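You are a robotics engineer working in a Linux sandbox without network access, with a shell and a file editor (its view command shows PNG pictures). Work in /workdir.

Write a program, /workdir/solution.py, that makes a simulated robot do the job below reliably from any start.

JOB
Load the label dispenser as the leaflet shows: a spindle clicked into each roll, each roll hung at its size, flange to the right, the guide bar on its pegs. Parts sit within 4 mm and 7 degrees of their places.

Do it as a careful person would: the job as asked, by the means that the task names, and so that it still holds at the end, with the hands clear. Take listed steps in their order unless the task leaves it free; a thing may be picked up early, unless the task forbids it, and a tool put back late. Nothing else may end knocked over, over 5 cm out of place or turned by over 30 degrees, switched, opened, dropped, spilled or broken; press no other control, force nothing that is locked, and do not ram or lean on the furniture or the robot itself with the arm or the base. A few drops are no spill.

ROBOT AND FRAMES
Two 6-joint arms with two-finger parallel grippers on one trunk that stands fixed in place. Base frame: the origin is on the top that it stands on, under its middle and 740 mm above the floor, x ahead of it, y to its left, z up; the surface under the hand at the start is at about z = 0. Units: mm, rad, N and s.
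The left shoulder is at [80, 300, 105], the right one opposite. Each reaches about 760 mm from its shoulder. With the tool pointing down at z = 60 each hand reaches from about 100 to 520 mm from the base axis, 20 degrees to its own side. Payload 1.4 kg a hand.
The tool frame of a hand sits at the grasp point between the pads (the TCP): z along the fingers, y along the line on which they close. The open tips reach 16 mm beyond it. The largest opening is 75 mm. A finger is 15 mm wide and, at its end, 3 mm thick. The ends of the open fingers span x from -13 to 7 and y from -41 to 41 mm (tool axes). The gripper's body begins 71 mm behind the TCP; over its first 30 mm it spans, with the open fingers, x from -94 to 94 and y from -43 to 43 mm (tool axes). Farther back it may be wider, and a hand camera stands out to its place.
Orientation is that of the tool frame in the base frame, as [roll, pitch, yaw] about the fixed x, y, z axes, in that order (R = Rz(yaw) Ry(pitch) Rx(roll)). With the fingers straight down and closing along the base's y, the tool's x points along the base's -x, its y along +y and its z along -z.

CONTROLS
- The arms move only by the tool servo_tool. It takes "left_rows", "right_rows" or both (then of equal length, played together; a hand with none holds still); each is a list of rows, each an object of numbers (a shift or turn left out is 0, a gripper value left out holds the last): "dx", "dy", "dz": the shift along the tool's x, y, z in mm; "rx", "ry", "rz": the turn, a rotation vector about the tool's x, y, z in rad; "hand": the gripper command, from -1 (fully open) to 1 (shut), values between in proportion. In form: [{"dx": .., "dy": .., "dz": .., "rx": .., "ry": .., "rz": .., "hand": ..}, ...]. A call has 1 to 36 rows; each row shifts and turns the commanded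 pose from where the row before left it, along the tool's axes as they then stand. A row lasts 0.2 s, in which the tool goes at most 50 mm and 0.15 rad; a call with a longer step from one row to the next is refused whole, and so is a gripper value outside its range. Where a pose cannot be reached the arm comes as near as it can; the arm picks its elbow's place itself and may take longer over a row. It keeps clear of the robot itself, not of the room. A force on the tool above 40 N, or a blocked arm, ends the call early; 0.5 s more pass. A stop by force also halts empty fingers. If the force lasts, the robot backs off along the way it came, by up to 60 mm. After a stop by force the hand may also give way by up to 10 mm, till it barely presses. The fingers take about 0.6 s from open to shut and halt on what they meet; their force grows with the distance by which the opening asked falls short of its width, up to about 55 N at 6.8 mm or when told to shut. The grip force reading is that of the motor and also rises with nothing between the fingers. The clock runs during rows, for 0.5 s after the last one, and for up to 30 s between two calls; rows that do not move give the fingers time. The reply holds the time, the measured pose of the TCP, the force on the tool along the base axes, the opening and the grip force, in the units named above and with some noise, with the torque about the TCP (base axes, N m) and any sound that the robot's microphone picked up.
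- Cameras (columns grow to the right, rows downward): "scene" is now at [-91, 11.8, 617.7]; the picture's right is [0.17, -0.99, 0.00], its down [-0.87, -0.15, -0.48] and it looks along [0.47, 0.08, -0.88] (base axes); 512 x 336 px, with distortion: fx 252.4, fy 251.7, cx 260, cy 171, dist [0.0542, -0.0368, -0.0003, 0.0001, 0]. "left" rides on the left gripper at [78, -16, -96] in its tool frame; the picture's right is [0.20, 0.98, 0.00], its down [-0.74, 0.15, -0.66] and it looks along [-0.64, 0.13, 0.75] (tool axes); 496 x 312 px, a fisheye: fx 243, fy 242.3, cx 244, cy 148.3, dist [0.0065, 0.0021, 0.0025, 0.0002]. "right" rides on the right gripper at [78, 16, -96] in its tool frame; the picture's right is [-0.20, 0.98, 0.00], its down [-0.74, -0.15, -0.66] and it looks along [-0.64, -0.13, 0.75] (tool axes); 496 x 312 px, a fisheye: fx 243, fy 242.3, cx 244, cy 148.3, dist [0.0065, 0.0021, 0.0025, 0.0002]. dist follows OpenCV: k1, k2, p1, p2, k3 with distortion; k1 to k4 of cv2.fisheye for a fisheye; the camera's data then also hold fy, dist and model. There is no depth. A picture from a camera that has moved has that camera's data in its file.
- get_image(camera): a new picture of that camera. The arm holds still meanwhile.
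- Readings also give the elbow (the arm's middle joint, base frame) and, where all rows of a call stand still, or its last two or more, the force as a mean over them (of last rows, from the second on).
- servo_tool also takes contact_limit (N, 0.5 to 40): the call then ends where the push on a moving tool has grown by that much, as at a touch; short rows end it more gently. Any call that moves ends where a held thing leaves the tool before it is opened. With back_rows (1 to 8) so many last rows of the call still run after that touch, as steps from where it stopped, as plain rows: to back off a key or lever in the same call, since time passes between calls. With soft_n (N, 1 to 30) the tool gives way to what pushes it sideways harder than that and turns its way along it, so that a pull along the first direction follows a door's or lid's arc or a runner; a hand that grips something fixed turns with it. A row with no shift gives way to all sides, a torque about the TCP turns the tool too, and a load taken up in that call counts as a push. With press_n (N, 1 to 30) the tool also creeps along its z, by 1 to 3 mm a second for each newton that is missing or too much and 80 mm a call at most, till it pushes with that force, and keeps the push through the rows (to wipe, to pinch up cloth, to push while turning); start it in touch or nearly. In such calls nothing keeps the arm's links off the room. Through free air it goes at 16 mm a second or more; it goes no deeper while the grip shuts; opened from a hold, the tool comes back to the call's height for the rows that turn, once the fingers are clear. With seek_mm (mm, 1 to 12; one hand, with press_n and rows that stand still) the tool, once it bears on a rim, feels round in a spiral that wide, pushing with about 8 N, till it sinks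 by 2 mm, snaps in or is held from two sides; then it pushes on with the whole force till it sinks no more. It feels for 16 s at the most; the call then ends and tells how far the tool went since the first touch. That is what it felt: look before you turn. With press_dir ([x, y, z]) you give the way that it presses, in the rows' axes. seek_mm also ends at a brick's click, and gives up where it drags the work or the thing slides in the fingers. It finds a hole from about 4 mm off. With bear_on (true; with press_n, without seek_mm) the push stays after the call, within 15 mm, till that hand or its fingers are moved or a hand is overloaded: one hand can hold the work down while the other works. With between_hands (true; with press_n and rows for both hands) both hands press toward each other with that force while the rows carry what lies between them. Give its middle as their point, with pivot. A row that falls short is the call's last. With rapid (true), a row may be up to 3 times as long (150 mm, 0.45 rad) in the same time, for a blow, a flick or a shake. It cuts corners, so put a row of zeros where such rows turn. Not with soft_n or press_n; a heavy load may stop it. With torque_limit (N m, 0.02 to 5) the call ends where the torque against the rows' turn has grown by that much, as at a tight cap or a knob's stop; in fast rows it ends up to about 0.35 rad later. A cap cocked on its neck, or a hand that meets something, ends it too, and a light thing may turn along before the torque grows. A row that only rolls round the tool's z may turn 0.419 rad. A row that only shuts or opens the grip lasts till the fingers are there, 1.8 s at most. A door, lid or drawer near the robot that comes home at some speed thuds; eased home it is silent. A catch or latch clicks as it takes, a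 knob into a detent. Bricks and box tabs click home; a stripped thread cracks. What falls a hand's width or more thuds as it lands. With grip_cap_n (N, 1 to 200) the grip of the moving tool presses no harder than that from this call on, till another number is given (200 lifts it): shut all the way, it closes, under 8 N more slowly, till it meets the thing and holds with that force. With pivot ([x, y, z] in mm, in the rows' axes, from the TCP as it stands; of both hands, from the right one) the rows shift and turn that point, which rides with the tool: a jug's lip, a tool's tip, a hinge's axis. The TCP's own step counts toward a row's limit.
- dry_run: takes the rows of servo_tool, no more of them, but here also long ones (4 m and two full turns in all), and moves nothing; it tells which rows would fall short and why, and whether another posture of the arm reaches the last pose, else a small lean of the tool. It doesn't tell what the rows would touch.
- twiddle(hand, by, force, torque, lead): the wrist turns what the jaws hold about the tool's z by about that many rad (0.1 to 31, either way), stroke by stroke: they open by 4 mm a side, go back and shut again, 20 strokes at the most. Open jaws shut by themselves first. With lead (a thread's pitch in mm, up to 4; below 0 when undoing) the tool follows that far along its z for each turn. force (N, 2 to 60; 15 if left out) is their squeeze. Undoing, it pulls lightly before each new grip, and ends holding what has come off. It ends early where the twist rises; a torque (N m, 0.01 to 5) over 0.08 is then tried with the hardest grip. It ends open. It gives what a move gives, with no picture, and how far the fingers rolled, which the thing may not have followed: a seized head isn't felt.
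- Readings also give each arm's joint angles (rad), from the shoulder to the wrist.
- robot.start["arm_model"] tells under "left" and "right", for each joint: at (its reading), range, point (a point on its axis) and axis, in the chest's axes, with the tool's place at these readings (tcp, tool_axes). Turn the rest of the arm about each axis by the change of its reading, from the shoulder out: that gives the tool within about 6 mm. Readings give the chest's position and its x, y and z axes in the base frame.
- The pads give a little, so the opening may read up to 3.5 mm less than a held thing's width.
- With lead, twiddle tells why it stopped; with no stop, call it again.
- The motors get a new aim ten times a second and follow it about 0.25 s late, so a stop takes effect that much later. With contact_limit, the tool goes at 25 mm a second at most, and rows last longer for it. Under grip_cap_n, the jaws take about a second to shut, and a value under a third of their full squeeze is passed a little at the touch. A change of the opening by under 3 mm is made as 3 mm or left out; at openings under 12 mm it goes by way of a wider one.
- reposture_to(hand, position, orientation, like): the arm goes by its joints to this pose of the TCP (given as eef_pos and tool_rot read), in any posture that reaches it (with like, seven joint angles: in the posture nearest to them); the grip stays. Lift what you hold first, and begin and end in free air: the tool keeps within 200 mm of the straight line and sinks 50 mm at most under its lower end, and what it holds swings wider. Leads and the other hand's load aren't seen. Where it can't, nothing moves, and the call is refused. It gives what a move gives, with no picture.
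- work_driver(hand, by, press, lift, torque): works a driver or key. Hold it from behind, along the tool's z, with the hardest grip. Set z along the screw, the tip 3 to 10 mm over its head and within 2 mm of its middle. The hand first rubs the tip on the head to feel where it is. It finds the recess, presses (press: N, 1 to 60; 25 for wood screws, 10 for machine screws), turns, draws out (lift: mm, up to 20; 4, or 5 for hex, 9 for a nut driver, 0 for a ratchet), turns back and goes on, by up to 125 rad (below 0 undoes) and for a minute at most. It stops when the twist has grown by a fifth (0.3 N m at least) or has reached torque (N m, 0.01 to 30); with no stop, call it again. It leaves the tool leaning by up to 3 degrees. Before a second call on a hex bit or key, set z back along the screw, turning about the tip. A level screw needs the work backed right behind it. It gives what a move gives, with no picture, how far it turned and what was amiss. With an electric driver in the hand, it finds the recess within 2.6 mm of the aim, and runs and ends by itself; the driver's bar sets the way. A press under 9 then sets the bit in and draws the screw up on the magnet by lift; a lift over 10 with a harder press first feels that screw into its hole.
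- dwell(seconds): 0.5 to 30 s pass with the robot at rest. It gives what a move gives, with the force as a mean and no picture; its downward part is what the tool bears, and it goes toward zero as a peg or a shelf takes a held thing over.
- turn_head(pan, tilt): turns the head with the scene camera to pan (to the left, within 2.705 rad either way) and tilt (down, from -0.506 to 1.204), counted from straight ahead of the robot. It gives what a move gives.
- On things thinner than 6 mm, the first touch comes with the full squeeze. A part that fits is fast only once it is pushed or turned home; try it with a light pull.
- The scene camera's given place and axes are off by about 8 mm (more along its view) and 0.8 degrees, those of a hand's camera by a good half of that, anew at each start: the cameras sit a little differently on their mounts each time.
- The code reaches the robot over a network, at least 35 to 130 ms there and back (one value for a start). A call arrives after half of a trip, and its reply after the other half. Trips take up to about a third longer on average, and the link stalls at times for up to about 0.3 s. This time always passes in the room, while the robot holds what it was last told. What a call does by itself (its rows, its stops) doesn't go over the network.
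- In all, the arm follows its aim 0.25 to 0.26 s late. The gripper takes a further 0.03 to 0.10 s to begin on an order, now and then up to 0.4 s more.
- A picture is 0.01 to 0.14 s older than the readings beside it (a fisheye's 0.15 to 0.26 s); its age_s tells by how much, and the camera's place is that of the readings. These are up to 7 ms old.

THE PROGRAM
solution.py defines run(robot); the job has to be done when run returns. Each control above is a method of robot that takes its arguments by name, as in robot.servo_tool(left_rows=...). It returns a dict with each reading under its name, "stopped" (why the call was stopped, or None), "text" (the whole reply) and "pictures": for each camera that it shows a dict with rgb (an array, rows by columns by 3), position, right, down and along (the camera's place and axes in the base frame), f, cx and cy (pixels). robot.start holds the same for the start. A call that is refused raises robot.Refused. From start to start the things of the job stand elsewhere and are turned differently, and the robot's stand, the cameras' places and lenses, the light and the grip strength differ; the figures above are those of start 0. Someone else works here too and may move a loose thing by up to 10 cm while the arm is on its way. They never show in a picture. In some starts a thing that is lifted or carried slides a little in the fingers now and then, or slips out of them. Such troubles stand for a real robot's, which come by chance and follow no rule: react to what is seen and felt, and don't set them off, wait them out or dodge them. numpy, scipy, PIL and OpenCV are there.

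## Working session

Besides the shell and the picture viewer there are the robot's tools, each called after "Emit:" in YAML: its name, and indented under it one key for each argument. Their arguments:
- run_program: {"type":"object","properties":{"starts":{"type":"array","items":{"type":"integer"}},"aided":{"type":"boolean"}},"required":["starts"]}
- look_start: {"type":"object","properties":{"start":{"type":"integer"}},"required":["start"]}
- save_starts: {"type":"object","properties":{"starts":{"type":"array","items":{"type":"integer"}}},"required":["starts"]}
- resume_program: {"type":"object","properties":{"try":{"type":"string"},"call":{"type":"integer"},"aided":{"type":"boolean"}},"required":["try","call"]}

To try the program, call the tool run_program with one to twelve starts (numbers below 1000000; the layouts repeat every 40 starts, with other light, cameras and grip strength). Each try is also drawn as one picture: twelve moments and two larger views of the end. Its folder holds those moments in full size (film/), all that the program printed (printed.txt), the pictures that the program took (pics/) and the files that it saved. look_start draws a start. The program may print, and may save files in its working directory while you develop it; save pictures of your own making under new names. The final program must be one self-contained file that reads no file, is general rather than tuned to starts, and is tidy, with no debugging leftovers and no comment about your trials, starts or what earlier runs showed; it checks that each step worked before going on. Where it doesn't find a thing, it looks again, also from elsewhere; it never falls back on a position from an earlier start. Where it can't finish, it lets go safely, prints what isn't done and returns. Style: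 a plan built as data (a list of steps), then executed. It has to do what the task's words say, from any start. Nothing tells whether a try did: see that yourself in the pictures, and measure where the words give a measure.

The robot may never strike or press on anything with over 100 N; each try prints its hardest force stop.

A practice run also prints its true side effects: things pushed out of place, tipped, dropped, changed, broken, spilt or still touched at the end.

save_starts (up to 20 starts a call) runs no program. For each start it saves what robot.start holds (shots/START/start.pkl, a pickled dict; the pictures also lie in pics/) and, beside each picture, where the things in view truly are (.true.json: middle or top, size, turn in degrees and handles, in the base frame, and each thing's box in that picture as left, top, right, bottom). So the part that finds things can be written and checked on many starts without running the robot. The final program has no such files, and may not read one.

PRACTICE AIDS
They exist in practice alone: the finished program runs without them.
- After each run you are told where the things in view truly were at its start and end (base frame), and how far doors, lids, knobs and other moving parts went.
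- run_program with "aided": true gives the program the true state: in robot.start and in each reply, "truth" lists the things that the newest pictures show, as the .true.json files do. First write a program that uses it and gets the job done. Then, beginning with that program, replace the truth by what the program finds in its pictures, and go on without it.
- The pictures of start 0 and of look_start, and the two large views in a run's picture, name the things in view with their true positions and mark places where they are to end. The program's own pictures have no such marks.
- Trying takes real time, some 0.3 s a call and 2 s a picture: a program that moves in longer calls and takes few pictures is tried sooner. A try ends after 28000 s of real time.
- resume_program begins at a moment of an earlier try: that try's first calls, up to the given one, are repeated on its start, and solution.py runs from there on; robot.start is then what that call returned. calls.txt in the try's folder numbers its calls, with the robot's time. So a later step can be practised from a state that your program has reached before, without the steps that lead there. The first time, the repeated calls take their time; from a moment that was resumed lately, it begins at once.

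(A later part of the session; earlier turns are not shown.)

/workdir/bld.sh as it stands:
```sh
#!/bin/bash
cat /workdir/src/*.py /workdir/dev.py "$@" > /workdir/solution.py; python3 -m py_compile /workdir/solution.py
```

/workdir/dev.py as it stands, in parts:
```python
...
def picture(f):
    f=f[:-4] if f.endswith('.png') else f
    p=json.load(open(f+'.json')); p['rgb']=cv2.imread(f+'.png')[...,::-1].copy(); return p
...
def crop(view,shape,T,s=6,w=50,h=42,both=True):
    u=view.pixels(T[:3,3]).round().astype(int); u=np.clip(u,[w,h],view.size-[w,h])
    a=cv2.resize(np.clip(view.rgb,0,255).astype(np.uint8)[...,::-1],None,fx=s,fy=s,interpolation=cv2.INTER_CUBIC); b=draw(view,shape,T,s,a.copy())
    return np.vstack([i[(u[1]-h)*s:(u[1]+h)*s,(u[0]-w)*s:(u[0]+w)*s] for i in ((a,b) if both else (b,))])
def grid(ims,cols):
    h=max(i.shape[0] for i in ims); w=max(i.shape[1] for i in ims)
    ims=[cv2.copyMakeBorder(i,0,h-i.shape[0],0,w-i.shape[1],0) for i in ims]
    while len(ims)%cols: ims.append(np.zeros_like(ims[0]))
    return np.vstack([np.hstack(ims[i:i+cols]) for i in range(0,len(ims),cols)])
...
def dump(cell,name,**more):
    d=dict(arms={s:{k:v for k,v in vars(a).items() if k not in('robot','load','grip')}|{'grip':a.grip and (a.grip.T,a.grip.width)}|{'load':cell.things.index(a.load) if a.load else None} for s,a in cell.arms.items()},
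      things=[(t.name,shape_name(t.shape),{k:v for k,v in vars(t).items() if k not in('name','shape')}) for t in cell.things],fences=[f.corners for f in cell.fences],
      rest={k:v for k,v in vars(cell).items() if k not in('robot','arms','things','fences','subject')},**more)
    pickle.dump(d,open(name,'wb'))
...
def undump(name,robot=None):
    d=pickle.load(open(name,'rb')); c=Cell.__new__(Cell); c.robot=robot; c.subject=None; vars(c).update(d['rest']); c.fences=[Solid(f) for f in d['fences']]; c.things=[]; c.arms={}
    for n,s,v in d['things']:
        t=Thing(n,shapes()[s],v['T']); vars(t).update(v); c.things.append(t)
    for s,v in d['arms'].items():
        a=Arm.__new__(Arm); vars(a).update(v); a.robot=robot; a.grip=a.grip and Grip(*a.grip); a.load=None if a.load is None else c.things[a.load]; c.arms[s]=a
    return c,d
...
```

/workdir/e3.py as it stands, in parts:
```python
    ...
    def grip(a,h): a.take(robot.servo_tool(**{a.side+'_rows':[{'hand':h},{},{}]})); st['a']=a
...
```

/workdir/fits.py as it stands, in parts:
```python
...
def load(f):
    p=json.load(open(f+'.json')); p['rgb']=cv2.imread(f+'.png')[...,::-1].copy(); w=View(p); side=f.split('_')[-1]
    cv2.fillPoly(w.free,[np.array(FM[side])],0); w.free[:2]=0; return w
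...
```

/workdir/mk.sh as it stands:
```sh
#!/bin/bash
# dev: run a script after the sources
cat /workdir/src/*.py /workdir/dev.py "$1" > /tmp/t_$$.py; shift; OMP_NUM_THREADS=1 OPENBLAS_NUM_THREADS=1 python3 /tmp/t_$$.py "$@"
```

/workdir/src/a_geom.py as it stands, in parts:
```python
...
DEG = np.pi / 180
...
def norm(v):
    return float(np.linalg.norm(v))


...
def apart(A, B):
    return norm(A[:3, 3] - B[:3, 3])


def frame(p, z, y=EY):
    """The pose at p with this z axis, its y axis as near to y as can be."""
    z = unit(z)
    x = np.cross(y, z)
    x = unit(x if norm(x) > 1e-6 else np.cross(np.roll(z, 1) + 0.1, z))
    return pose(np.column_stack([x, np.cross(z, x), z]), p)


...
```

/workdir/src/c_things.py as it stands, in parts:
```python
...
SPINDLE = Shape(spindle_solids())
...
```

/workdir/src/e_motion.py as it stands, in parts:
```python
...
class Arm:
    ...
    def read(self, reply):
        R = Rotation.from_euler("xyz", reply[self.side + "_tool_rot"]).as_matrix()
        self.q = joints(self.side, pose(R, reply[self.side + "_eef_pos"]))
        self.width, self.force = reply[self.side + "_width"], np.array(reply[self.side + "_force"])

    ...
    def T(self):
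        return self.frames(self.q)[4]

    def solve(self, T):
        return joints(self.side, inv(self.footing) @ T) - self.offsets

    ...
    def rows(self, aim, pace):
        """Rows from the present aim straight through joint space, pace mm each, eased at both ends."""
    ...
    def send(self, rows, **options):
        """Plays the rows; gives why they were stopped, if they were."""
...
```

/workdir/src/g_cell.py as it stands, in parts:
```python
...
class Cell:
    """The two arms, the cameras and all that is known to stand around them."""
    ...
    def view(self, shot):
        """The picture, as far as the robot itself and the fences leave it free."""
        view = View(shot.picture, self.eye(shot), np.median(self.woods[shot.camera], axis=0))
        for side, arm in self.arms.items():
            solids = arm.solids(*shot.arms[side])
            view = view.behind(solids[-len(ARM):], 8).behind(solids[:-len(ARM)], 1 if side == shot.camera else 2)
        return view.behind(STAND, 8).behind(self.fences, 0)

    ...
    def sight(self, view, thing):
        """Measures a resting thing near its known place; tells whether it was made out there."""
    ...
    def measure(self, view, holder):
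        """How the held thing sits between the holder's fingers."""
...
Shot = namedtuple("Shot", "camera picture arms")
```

View /workdir/runs/011_start0/film.png

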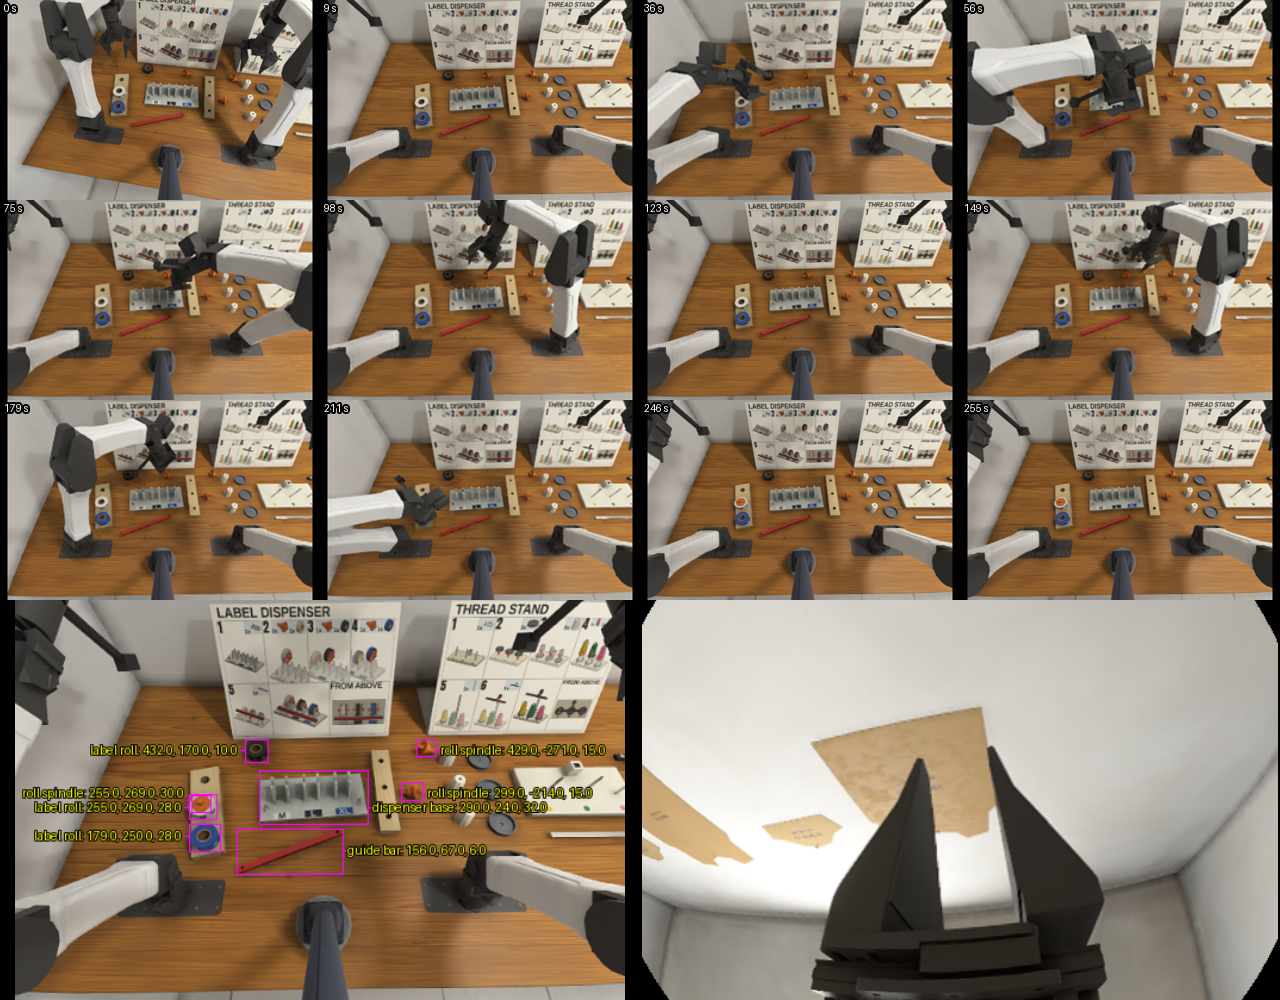

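```bash
cd /workdir; cat >> dev.py <<'E'
def shot(run,n):
    """cell and view of picture n (1-based call count as in the trace)"""
    c,d=undump(f'/workdir/runs/{run}/shot_{n}.pkl'); cam,arms=d['shot']
    f=[f for f in glob.glob(f'/workdir/runs/{run}/pics/*_{cam}.png') if int(os.path.basename(f)[:3])==n]
    return c,c.view(Shot(cam,picture(f[0]),arms))
E
ls runs/011_start0/pics/*.png | tail -22 | xargs -n1 basename | tr '\n' ' '; grep -v 'sight cone' runs/011_start3/trace.txt | grep '^\[' | sed -n '19,200p' | cut -c1-150
```

```text
034_right.png 038_right.png 041_right.png 044_right.png 046_right.png 049_right.png 052_right.png 054_scene.png 055_scene.png 058_left.png 062_right.png 067_left.png 072_right.png 076_left.png 078_left.png 091_left.png 094_left.png 105_left.png 108_left.png 124_scene.png 127_scene.png 130_scene.png [136s c42 p42] [[-0.01  0.28  0.76  2.3  -0.59  1.45 -2.4   2.56 -1.15 -0.01 -0.05 -0.15 -0.    0.45  1.52  0.8  -0.82]
[136s c42 p42] [1.12 7.06 2.69 3.92 2.88 2.51 2.   2.92 1.15 3.37 2.52 3.74 2.37 2.24 3.92 2.32 1.34]
[136s c43 p43]   sight dispenser 0.78 [344.67 -28.15  -0.05] 0
[136s c43 p43]   sight white roll 0.86 [203.61 304.95  12.52] 3
[136s c43 p43]   sight black roll 0.58 [287.36 246.97  21.75] 40
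[136s c43 p43]   sight blue roll 0.73 [126.12 197.74  32.66] 14
[136s c43 p43]   sight spindle 0.66 [ 344.17 -246.61   25.88] 1
[136s c43 p43]   sight spindle 0.58 [ 261.73 -246.49   28.02] 6
[136s c43 p43]   sight spindle 0.47 [ 184.54 -248.02   24.9 ] 1
[136s c43 p43] == lay roll M on the loading block
[151s c45 p45]   sight loading block 0.89 [233.9  199.7    1.06] 0
[151s c45 p45]   sight white roll 0.86 [202.85 303.89  14.81] 1
[151s c45 p45]   sight black roll 0.76 [284.58 244.33  26.62] 40
[151s c45 p45] == lay roll M on the loading block
[151s c45 p45] white roll take L w56z0t0 tilt0 c1.0
[155s c48 p48]   sight white roll 0.87 [203.84 305.69  13.16] 1
[164s c54 p48]   shut left 54.7
[168s c57 p57]   in hand 0.82 [ 0.5  -0.1   0.83 -0.23 -0.99 -0.  ]
[168s c57 p57] == lay roll M on the loading block
[168s c57 p57] white roll put L w56z-1t1 tilt1 c3.0
[171s c59 p59]   in hand 0.77 [-0.05  0.07  0.09 -0.06  0.42 -0.  ]
[171s c59 p59]   sight loading block 0.92 [231.65 200.1   -0.12] 0
[176s c61 p59]    lower [ 0.7  -0.1   2.34] [ 1.8 -1.5  5.7]
[176s c62 p59]    lower [ 0.41 -0.56  2.33] [ 3.1 -1.3  6.7]
[180s c65 p65]   sight white roll 0.87 [232.59 200.05  29.02] 2
[180s c65 p65] == stand a spindle in roll M
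[188s c68 p68]   sight spindle 0.81 [ 343.22 -246.9    27.99] 2
[188s c68 p68]   sight spindle 0.84 [ 263.68 -246.46   27.69] 1
[188s c68 p68]   sight spindle 0.44 [ 180.08 -232.02   26.87] 3
[188s c68 p68] == stand a spindle in roll M
[188s c68 p68] spindle take L w12z23t-30 tilt30 c1.3
[198s c72 p72]   sight spindle block 0.6 [ 260.83 -246.92   -1.53] 0
[198s c72 p72]   sight spindle 0.71 [ 181.5  -247.54   25.94] 0
[198s c72 p72] == stand a spindle in roll M
[198s c72 p72] spindle take R w12z23t-30 tilt30 c1.1
[208s c76 p76]   sight spindle 0.77 [ 264.93 -247.22   25.71] 2
[216s c82 p76]   shut right 10.6
[220s c85 p85]   in hand 0.79 [-0.86 -0.42 -1.21  0.49 -1.51 -0.27]
[220s c85 p85] == stand a spindle in roll M
[220s c85 p85] spindle put R w12z20t-28 tilt28 c1.2
[224s c87 p87]   in hand 0.76 [ 1.44  0.15 -1.61 -0.03  2.28  0.05]
[224s c87 p87]   sight white roll 0.81 [232.79 199.83  28.72] 1
[234s c95 p87]    lower [-0.4  -2.17 28.38] [0.5 2.4 1.7]
[236s c96 p87]    lower [ 0.18 -0.75 14.52] [2.3 4.  1.9]
[238s c97 p87]    lower [ 0.45 -0.07 11.82] [1.3 4.2 2.4]
[241s c98 p87] TROUBLE the spindle stops 12 mm above its place
[246s c101 p101]   sight dispenser 0.78 [344.7  -28.11  -0.11] 0
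[246s c101 p101]   sight loading block 0.77 [233.85 200.4    0.48] 0
[246s c101 p101]   sight spindle block 0.55 [ 262.28 -246.63    0.03] 0
[246s c101 p101]   sight guide bar 0.81 [171.06 -60.77   7.5 ] 0
[246s c101 p101]   sight white roll 0.87 [233.38 199.87  27.86] 2
[246s c101 p101]   sight black roll 0.58 [284.8  244.73  24.73] 39
[246s c101 p101]   sight blue roll 0.72 [126.81 198.47  30.4 ] 12
[246s c101 p101]   sight spindle 0.64 [ 343.57 -246.95   25.92] 2
[246s c101 p101]   sight spindle 0.46 [ 183.55 -247.84   26.14] 2
[246s c101 p101] == stand a spindle in roll M
[246s c101 p101] spindle put R w12z20t-31 tilt31 c1.4
[252s c103 p103]   in hand 0.8 [-0.58  0.05  0.87 -0.12 -0.77  0.07]
[252s c103 p103]   sight white roll 0.83 [233.02 199.37  29.  ] 1
[256s c105 p103]    lower [-0.35 -0.67 30.15] [-0.1  1.5  0.8]
[257s c106 p103]    lower [-0.36 -0.9  15.49] [1.5 5.7 1.2]
[259s c107 p103]    lower [ 1.18  0.9  12.66] [1.3 5.8 2.6]
[262s c108 p103] TROUBLE the spindle stops 13 mm above its place
[268s c111 p111]   sight dispenser 0.78 [344.68 -28.11  -0.09] 0
[268s c111 p111]   sight loading block 0.78 [233.74 200.29   0.5 ] 0
[268s c111 p111]   sight spindle block 0.55 [ 262.28 -246.57    0.04] 0
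[268s c111 p111]   sight guide bar 0.82 [170.84 -60.77   7.95] 0
[268s c111 p111]   sight white roll 0.87 [233.03 200.27  28.09] 2
[268s c111 p111]   sight black roll 0.59 [285.11 245.43  24.86] 39
[268s c111 p111]   sight blue roll 0.73 [126.22 197.79  32.46] 15
[268s c111 p111]   sight spindle 0.64 [ 343.43 -247.04   26.  ] 3
[268s c111 p111]   sight spindle 0.47 [ 183.68 -247.68   26.15] 1
[268s c111 p111] == stand a spindle in roll M
[268s c111 p111] spindle put R w12z20t-30 tilt30 c1.3
[274s c113 p113]   in hand 0.79 [-0.32 -0.11  0.57  0.08 -0.13 -0.05]
[274s c113 p113]   sight white roll 0.85 [232.35 199.77  28.53] 1
[283s c121 p113]    lower [ 1.14  1.64 33.87] [-2.  -4.2 -0.2]
[285s c122 p113]    lower [-0.11  1.26 23.42] [0.  2.  1.7]
[286s c123 p113]    lower [ 0.43  0.9  12.52] [1.5 7.7 2.4]
[288s c124 p113]    lower [-0.55 -1.86  3.  ] [1.1 4.5 0.9]
[289s c125 p113]    lower [ 0.34 -0.13  2.93] [0.2 1.4 1.5]
[292s c128 p128]   sight spindle 0.81 [231.01 201.7   30.09] 4
[292s c128 p128] == click the spindle into roll M
[300s c131 p131]   sight spindle 0.8 [230.26 200.03  29.82] 5
[308s c137 p131]   shut left 10.6
[310s c138 p131]     TEXT None ['heard: snap']
[310s c138 p131]   press 18 [-2.45 -1.71 28.42] [ 1.2 -0.1 18.3] 007, -0.546, 0.0, 1.744, 0.108, 1.559, 0.003]
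[313s c139 p131]   press 30 [-4.76 -2.17 24.72] [ 1.2 -1.2 29.7] angles: [-0.007, -0.546, 0.0, 1.744, 0.108, 1.559, 0.003]
[316s c140 p131]   press 30 [-4.83 -2.09 24.33] [ 0.  -0.9 32.6] angles: [-0.007, -0.546, 0.0, 1.744, 0.108, 1.559, 0.003]
[320s c142 p131] TROUBLE the spindle does not click
[328s c146 p146]   sight dispenser 0.78 [344.68 -28.11  -0.02] 0
[328s c146 p146]   sight loading block 0.78 [233.43 200.34   0.53] 0
[328s c146 p146]   sight spindle block 0.56 [ 262.29 -246.72    0.01] 0
[328s c146 p146]   sight guide bar 0.81 [171.31 -60.85   6.81] 0
[328s c146 p146]   sight white roll 0.66 [234.98 203.6   26.55] 14
[328s c146 p146]   sight black roll 0.57 [284.48 245.42  24.95] 37
[328s c146 p146]   sight blue roll 0.73 [126.4  198.41  30.67] 12
[328s c146 p146]   sight spindle 0.62 [ 343.16 -246.58   26.02] 2
[328s c146 p146]   sight spindle 0.73 [230.69 201.21  25.35] 6
[328s c146 p146]   sight spindle 0.44 [ 183.58 -247.82   26.13] 2
```

```bash
cd /workdir; python3 - <<'E'
s=open('dev.py').read(); s=s[:s.index('def shot(run,n)')]+'''def shot(run,n):
    """cell and view of picture n (call count as in the trace)"""
    d0=f'/workdir/runs/{run}/'; c,d=undump(d0+f'shot_{n}.pkl'); cam,arms=d['shot']
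    ns=sorted(int(f.split('_')[-1][:-4]) for f in glob.glob(d0+'shot_*.pkl')); fs=sorted(glob.glob(d0+'pics/*.png'))[-len(ns):]
    f=fs[ns.index(n)]; assert cam in f
    return c,c.view(Shot(cam,picture(f),arms))
'''
open('dev.py','w').write(s)
E
cat > t.py <<'E'
ims=[]
for run,n,p in (('011_start0',46,(427,-34,15)),('011_start0',50,(427,-34,15)),('011_start0',54,(427,-34,15)),('011_start0',59,(427,-34,15)),('011_start0',71,None),('011_start3',85,None)):
    c,v=shot(run,n)
    if p is None:
        a=[a for a in c.arms.values() if a.load][0]; c.measure(v,a); T=a.T@a.grip.T
    else:
        t=min((t for t in c.things if t.shape is SPINDLE),key=lambda t:norm(t.T[:3,3]-p)); c.sight(v,t); T=t.T
    ims.append(crop(v,SPINDLE,T,5,52,48)); print(apart(T,v.T))
cv2.imwrite('v/a.png',np.vstack([np.hstack(ims[:3]),np.hstack(ims[3:])]))
E
./mk.sh t.py
```

```text
[0s c0 p0]   sight spindle 0.82 [426.6  -32.3   13.66] 67
205.36010871892012
[0s c0 p0]   sight spindle 0.89 [426.92 -37.42  11.28] 62
204.66557065305108
[0s c0 p0]   sight spindle 0.59 [425.51 -32.53  12.1 ] 68
188.48027089908803
[0s c0 p0]   sight spindle 0.83 [426.44 -35.76  12.84] 63
199.13501514195045
[0s c0 p0]   in hand 0.62 [-4.76  0.11 -0.25  0.13 -4.49  0.18]
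149.57648345581404
[0s c0 p0]   in hand 0.79 [-0.86 -0.42 -1.21  0.49 -1.51 -0.27]
144.51884446977854
```

View /workdir/v/a.png

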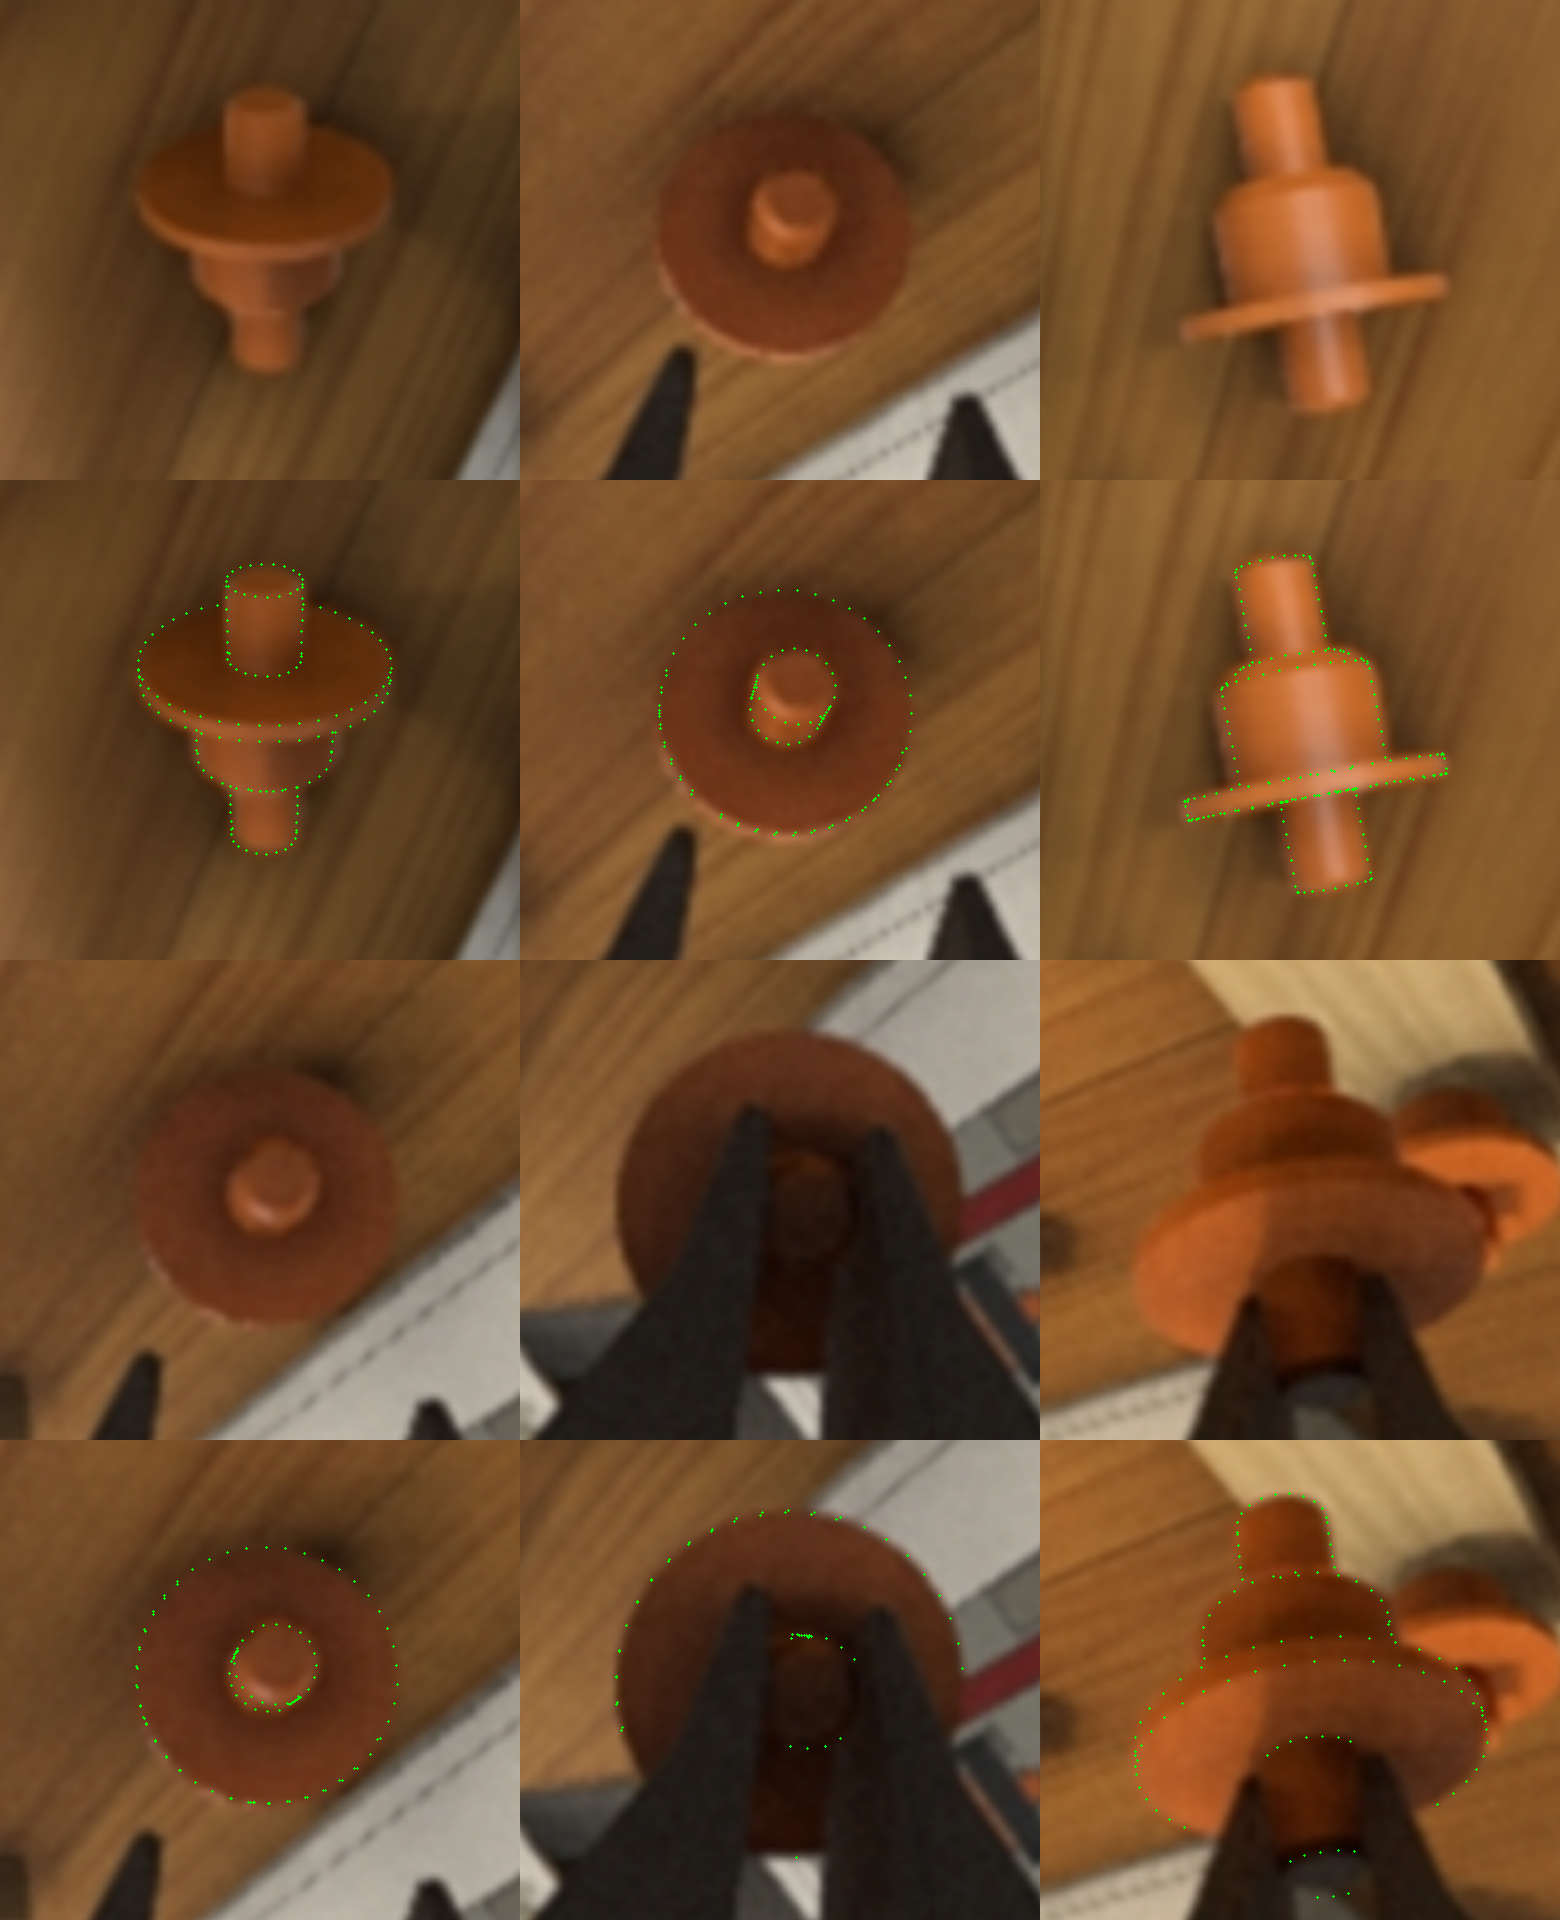

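```bash
cd /workdir; cat > t.py <<'E'
for run in ('011_start0','011_start3'):
  print(run)
  R={'left':[],'right':[]}
  for f in sorted(glob.glob(f'runs/{run}/shot_*.pkl'),key=lambda f:int(f.split('_')[-1][:-4])):
    d=pickle.load(open(f,'rb')); s=d['shot'][0]
    if s in R: a=d['arms'][s]; R[s].append((int(f.split('_')[-1][:-4]),(a['aim']-a['q'])/DEG,a['way'],a['q']))
  for s in R:
    print(s)
    for n,e,w,q in R[s][:13]: print(n,e,w.astype(int),q.round(1))
E
./mk.sh t.py
```

```text
011_start0
left
7 [ 0.3   0.39 -0.49  0.2  -0.31  0.57] [ 1  1 -1  1 -1  1] [0.4 0.2 1.5 1.3 1.2 1.3]
9 [ 0.24 -0.93  1.16 -1.09  0.72 -0.6 ] [ 1 -1  1 -1  1 -1] [ 1.2 -0.1  1.9  0.9  1.9 -1.9]
12 [ 0.04 -0.09  0.48 -1.03 -0.28  0.58] [-1 -1  1 -1 -1  1] [ 0.  -0.8  2.6  0.5  0.9  1.9]
14 [ 0.05  0.7  -0.85  0.56  0.18 -0.3 ] [ 1  1 -1  1  1  1] [ 0.7 -0.3  2.1  0.7  1.5  2. ]
17 [ 0.24  0.63 -0.69  0.42 -0.17 -0.33] [ 1  1 -1  1 -1 -1] [ 0.8  0.4  1.1  1.4  1.3 -1.6]
19 [ 0.2  -0.53  0.62 -0.6   0.45  0.42] [ 1 -1  1 -1  1  1] [ 1.3  0.1  1.6  1.3  1.6 -0.1]
21 [-0.19 -0.51  0.61 -0.7  -0.46  0.47] [-1 -1  1 -1 -1  1] [0.4 0.  2.  0.6 0.8 0.7]
43 [ 0.36  0.08  0.74 -0.05 -0.3   0.82] [-1  1  1  1 -1  1] [-0.4 -0.4  2.1  1.3  1.2  1. ]
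50 [ 0.1   0.86 -0.7   0.41 -0.36 -0.56] [ 1  1 -1  1 -1 -1] [ 0.7  0.5  1.4  0.9  1.5 -0.3]
57 [ 0.23  0.77 -0.61  0.16 -0.31 -0.3 ] [ 1  1 -1  1 -1 -1] [ 0.7  0.4  1.5  0.8  1.5 -0.3]
59 [ 0.26  0.95  0.13 -0.19  0.29 -0.22] [ 1  1  1 -1  1 -1] [ 0.8  0.2  1.8  0.4  1.6 -0.5]
71 [ 0.1  -0.73 -1.    0.64  0.18  0.15] [-1 -1 -1  1  1  1] [ 0.8  0.4  1.6  0.5  1.6 -0.5]
73 [ 0.12 -0.59  0.81 -0.02  0.82 -0.52] [ 1 -1  1  1  1 -1] [ 1.  -0.6  2.4  1.2  2.2 -1.7]
right
25 [ 0.28  0.56  0.35  0.51 -0.41  0.62] [ 1  1  1  1 -1  1] [ 0.7 -0.1  2.2  0.5  1.3  2. ]
28 [ 0.22  0.53 -0.52  0.27  0.58 -0.65] [ 1  1 -1  1  1 -1] [ 1.2  0.5  1.1  1.3  1.8 -1.5]
30 [-0.21 -0.26  0.46 -0.57 -0.44 -0.47] [-1 -1  1 -1 -1 -1] [ 1.1 -0.8  2.6  0.3  1.6 -1.8]
32 [-0.21  1.05 -1.4   0.94 -0.44  0.25] [-1  1 -1  1 -1  1] [0.6 0.5 1.2 1.3 1.2 1.2]
34 [-0.32 -0.63  0.47 -0.44 -0.95 -0.68] [-1 -1  1 -1 -1 -1] [0.4 0.3 1.8 0.6 0.6 0.8]
36 [ 0.14  0.47  0.5   0.31  0.65 -0.48] [ 1  1  1  1  1 -1] [ 1.4  0.3  1.8  0.7  2.3 -1.1]
38 [ 0.01  0.53  0.13  0.49 -0.59  0.07] [ 1  1  1  1 -1  1] [1.2 0.  1.7 1.3 2.  1.7]
46 [ 0.2   0.74 -0.75  0.44 -0.48  0.49] [ 1  1 -1  1 -1  1] [0.4 0.4 1.4 1.1 1.4 1.4]
54 [ 0.3   0.7  -0.76  0.71  0.44 -0.5 ] [ 1  1 -1  1  1 -1] [ 0.8  0.7  1.   1.3  1.6 -1.3]
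011_start3
left
7 [ 0.16  0.22  0.09  0.19 -0.62  0.51] [ 1  1 -1  1 -1  1] [0.5 0.5 1.1 1.4 1.3 1.3]
9 [ 0.17 -0.75  0.91 -0.96  0.49 -0.8 ] [ 1 -1  1 -1  1 -1] [ 1.2  0.4  1.4  1.2  2.  -1.6]
12 [-0.09 -0.47  0.46 -0.65  0.65  0.33] [-1 -1  1 -1  1  1] [ 1.2 -0.2  2.4  0.1  2.4  1.9]
14 [ 0.04 -0.16 -0.57  0.39 -0.27  0.03] [-1 -1 -1  1 -1 -1] [ 0.3 -0.3  2.3  0.3  0.8  1.4]
16 [ 0.33 -0.24 -0.87  0.58  0.31 -0.25] [ 1 -1 -1  1  1 -1] [ 0.9 -0.3  2.2  0.4  1.6 -1.8]
19 [-0.21  0.54 -0.7   0.34 -0.21  0.63] [-1  1 -1  1 -1  1] [0.7 0.  1.9 0.7 1.6 2. ]
21 [-0.31  0.41 -0.63  0.48 -0.45 -0.26] [-1  1 -1  1 -1 -1] [ 0.6  0.3  1.4  1.4  0.8 -0.7]
45 [-0.17  0.46  0.73  0.06 -0.49  0.46] [-1  1  1  1 -1  1] [-0.1 -0.1  1.9  1.4  1.2  0.6]
48 [-0.48 -0.25  0.55 -0.62  0.31 -0.39] [-1 -1  1 -1  1 -1] [-0.2 -0.4  2.3  1.2  1.6  0.6]
57 [ 0.25 -0.59 -0.31  0.38 -0.22  0.12] [-1 -1 -1  1 -1 -1] [-0.2 -0.4  2.3  1.2  1.6  0.5]
59 [ 0.63  0.33  0.55 -0.73 -0.27 -0.13] [ 1  1  1 -1 -1 -1] [ 0.4 -0.2  2.1  1.2  1.6  0.5]
65 [-0.21 -0.47 -0.82  0.58 -0.29 -0.37] [-1 -1 -1  1 -1 -1] [ 0.4 -0.2  2.1  1.2  1.6  0.5]
72 [ 0.17  0.72 -0.56  0.2   0.24  0.2 ] [ 1  1 -1  1  1  1] [1.4 0.6 1.1 0.9 1.6 0. ]
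right
25 [ 0.2   0.49  0.58  0.32 -0.63  0.38] [ 1  1  1  1 -1  1] [ 0.4 -0.1  2.1  0.6  1.2  1.8]
28 [ 0.06  0.45  0.57 -0.11  0.64 -0.5 ] [ 1  1  1  1  1 -1] [ 1.3  0.2  1.8  0.8  2.3 -1.5]
30 [-0.27  0.84 -0.7   0.34 -0.66  0.51] [-1  1 -1  1 -1  1] [0.5 0.5 1.  1.4 1.2 1. ]
32 [ 0.36  0.68 -0.77  0.29  0.52 -0.34] [ 1  1 -1 -1  1 -1] [ 0.8  0.6  1.   1.3  1.5 -1.4]
35 [ 0.02 -0.57  0.54 -0.32  0.25  0.16] [ 1 -1  1 -1  1  1] [ 1.3 -0.1  1.8  1.2  2.2  2. ]
38 [-0.61 -0.14  0.66 -0.87 -0.57 -0.65] [-1 -1  1 -1 -1 -1] [ 1.  -0.9  2.8  0.1  1.8 -1.6]
40 [ 0.24  0.8  -0.53  0.39  0.59  0.49] [ 1  1 -1  1  1  1] [1.  0.4 1.3 1.4 2.  0.2]
68 [-0.92  0.59 -0.11  0.81 -0.36 -0.25] [-1  1  1  1 -1  1] [-0.2 -0.3  2.1  1.2  1.4  0.7]
76 [-0.36 -0.76  0.72  0.61  0.29 -0.29] [ 1 -1  1  1  1  1] [ 0.6 -0.6  2.3  1.   1.9  0.7]
85 [-0.48  0.12 -0.66  0.15 -0.26 -0.31] [-1  1 -1  1 -1 -1] [ 0.4 -0.5  2.3  1.   1.9  0.6]
87 [-0.11  0.55 -0.06 -0.27 -0.4  -0.74] [ 1  1 -1  1 -1 -1] [1.3 0.7 0.8 1.1 1.6 0.1]
103 [-0.    0.94 -1.27  0.75  0.12  0.17] [ 1  1 -1  1  1  1] [1.3 0.7 0.9 0.9 1.6 0.1]
113 [-0.06  0.42  0.01  0.24 -0.04  0.13] [ 1  1 -1  1  1  1] [1.3 0.7 0.9 1.  1.6 0.1]
```

```bash
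cd /workdir; cat > e7.py <<'E'
def run(robot):
    c=Cell(robot); L=[]
    for a in c.arms.values():
        s=1 if a.side=='left' else -1
        q0=a.solve(frame((330,200*s,130),(0.3,0,-1),(0,1,0)) if s>0 else frame((400,-200,170),(0,0,-1),(0.3,1,0)))
        def go(q,pace=45,wait=0,tag=''):
            a.send(a.rows(q,pace)+[{}]*wait); L.append((a.side,tag,a.aim.copy(),a.q.copy(),a.force.copy()))
        def rest(n=1,tag='rest'):
            a.send([{}]*n); L.append((a.side,tag,a.aim.copy(),a.q.copy(),a.force.copy()))
        go(q0,tag='far'); rest(); rest(5)
        x=np.zeros(6); d=np.array([1,1,-1,1,1,1])*DEG
        for k in [.3]*6+[-.3]*12+[.3]*8:
            x+=k*d; go(q0+x,tag='small')
        rest(5)
        for k,p in ((-2,45),(2,45),(2,45),(-5,45),(5,45),(-5,10),(5,10)):
            x+=k*d; go(q0+x,p,tag=f'{k} {p}'); rest()
    pickle.dump(L,open('L.pkl','wb'))
E
./bld.sh e7.py
```

```text
(no output)
```

Emit:
run_program:
  starts: [3,12]

```text
start 3: the program ran to its end; ended at 75 s after 88 calls; force stops 0; side effects: none; picture: runs/012_start3/film.png
truly, at the start (base frame, mm): dispenser base middle [332.0, -29.0, 32.0], turned -94.0 degrees; label roll middle [204.0, 304.0, 10.0], turned 104.0 degrees; label roll middle [286.0, 243.0, 25.0], turned 80.0 degrees; label roll middle [128.0, 196.0, 28.0], turned -114.0 degrees; guide bar middle [172.0, -63.0, 6.0], turned 106.0 degrees; roll spindle middle [183.0, -247.0, 28.0], turned 90.0 degrees; roll spindle middle [263.0, -247.0, 28.0], turned 90.0 degrees; roll spindle middle [343.0, -247.0, 28.0], turned 90.0 degrees; cone holder middle [350.0, -372.0, 21.0], turned -90.0 degrees; spindle block middle [263.0, -247.0, 9.0], turned -90.0 degrees; cone holder middle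 [265.0, -372.0, 21.0], turned -90.0 degrees; cone dish middle [349.0, -455.0, 6.0], turned -90.0 degrees; loading block middle [235.0, 199.0, 9.0], turned -85.0 degrees; cone dish middle [257.0, -455.0, 6.0], turned -90.0 degrees; cone holder middle [180.0, -372.0, 21.0], turned -90.0 degrees; thread stand leaflet middle [534.0, -550.0, 133.0], turned -90.0 degrees
truly, at the end (base frame, mm): dispenser base middle [332.0, -29.0, 32.0], turned -94.0 degrees; label roll middle [204.0, 304.0, 10.0], turned 104.0 degrees; label roll middle [286.0, 243.0, 25.0], turned 80.0 degrees; label roll middle [128.0, 196.0, 28.0], turned -114.0 degrees; guide bar middle [172.0, -63.0, 6.0], turned 106.0 degrees; roll spindle middle [183.0, -247.0, 28.0], turned 90.0 degrees; roll spindle middle [263.0, -247.0, 28.0], turned 90.0 degrees; roll spindle middle [343.0, -247.0, 28.0], turned 90.0 degrees; loading block middle [235.0, 199.0, 9.0], turned -85.0 degrees; cone holder middle [350.0, -372.0, 21.0], turned -90.0 degrees; spindle block middle [263.0, -247.0, 9.0], turned -90.0 degrees; cone holder middle [265.0, -372.0, 21.0], turned -90.0 degrees; cone dish middle [349.0, -455.0, 6.0], turned -90.0 degrees; label dispenser leaflet middle [525.0, 8.0, 133.0], turned -91.0 degrees; cone holder middle [180.0, -372.0, 21.0], turned -90.0 degrees; cone dish middle [257.0, -455.0, 6.0], turned -90.0 degrees

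start 12: the program ran to its end; ended at 77 s after 88 calls; force stops 0; side effects: none; picture: runs/012_start12/film.png
truly, at the start (base frame, mm): dispenser base middle [294.0, -43.0, 32.0], turned -89.0 degrees; label roll middle [311.0, 209.0, 19.0], turned 151.0 degrees; label roll middle [429.0, 234.0, 10.0], turned 24.0 degrees; label roll middle [222.0, 238.0, 10.0], turned 23.0 degrees; guide bar middle [170.0, -44.0, 6.0], turned -71.0 degrees; roll spindle middle [223.0, -263.0, 28.0], turned 86.0 degrees; roll spindle middle [303.0, -269.0, 28.0], turned 86.0 degrees; roll spindle middle [388.0, -41.0, 15.0], turned 148.0 degrees; spindle block middle [303.0, -269.0, 9.0], turned -94.0 degrees; cone holder middle [400.0, -422.0, 21.0], turned -90.0 degrees; cone holder middle [315.0, -422.0, 21.0], turned -90.0 degrees; loading block middle [302.0, 149.0, 9.0], turned -88.0 degrees; cone holder middle [230.0, -422.0, 21.0], turned -90.0 degrees; cone dish middle [399.0, -505.0, 6.0], turned -90.0 degrees; cone dish middle [307.0, -505.0, 6.0], turned -90.0 degrees; label dispenser leaflet middle [546.0, -45.0, 133.0], turned -91.0 degrees
truly, at the end (base frame, mm): dispenser base middle [294.0, -43.0, 32.0], turned -89.0 degrees; label roll middle [311.0, 209.0, 19.0], turned 151.0 degrees; label roll middle [429.0, 234.0, 10.0], turned 24.0 degrees; label roll middle [222.0, 238.0, 10.0], turned 23.0 degrees; guide bar middle [170.0, -44.0, 6.0], turned -71.0 degrees; roll spindle middle [223.0, -263.0, 28.0], turned 86.0 degrees; roll spindle middle [303.0, -269.0, 28.0], turned 86.0 degrees; roll spindle middle [388.0, -41.0, 15.0], turned 148.0 degrees; loading block middle [302.0, 149.0, 9.0], turned -88.0 degrees; spindle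 block middle [303.0, -269.0, 9.0], turned -94.0 degrees; cone holder middle [400.0, -422.0, 21.0], turned -90.0 degrees; cone holder middle [315.0, -422.0, 21.0], turned -90.0 degrees; label dispenser leaflet middle [546.0, -45.0, 133.0], turned -91.0 degrees; cone holder middle [230.0, -422.0, 21.0], turned -90.0 degrees; cone dish middle [399.0, -505.0, 6.0], turned -90.0 degrees; cone dish middle [307.0, -505.0, 6.0], turned -90.0 degrees
```

```bash
cd /workdir; cat > t.py <<'E'
import matplotlib; matplotlib.use('Agg'); import matplotlib.pyplot as P
f,ax=P.subplots(4,6,figsize=(20,11))
for r,(run,side) in enumerate(itertools.product(('012_start3','012_start12'),('left','right'))):
    L=[l for l in pickle.load(open(f'runs/{run}/L.pkl','rb')) if l[0]==side]
    A=np.array([l[2] for l in L])/DEG; Q=np.array([l[3] for l in L])/DEG
    for j in range(6):
        ax[r,j].plot(A[:,j]-Q[:,j],'.-'); ax[r,j].plot(np.clip((A[:,j]-A[0,j])/4,-1,1),'k:'); ax[r,j].grid(); ax[r,j].set_ylim(-1.2,1.2)
P.tight_layout(); P.savefig('v/a.png',dpi=80)
E
./mk.sh t.py
```

```text
Traceback (most recent call last):
  File "/tmp/t_3673.py", line 1847, in <module>
    import matplotlib; matplotlib.use('Agg'); import matplotlib.pyplot as P
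    ^^^^^^^^^^^^^^^^^
ModuleNotFoundError: No module named 'matplotlib'
```

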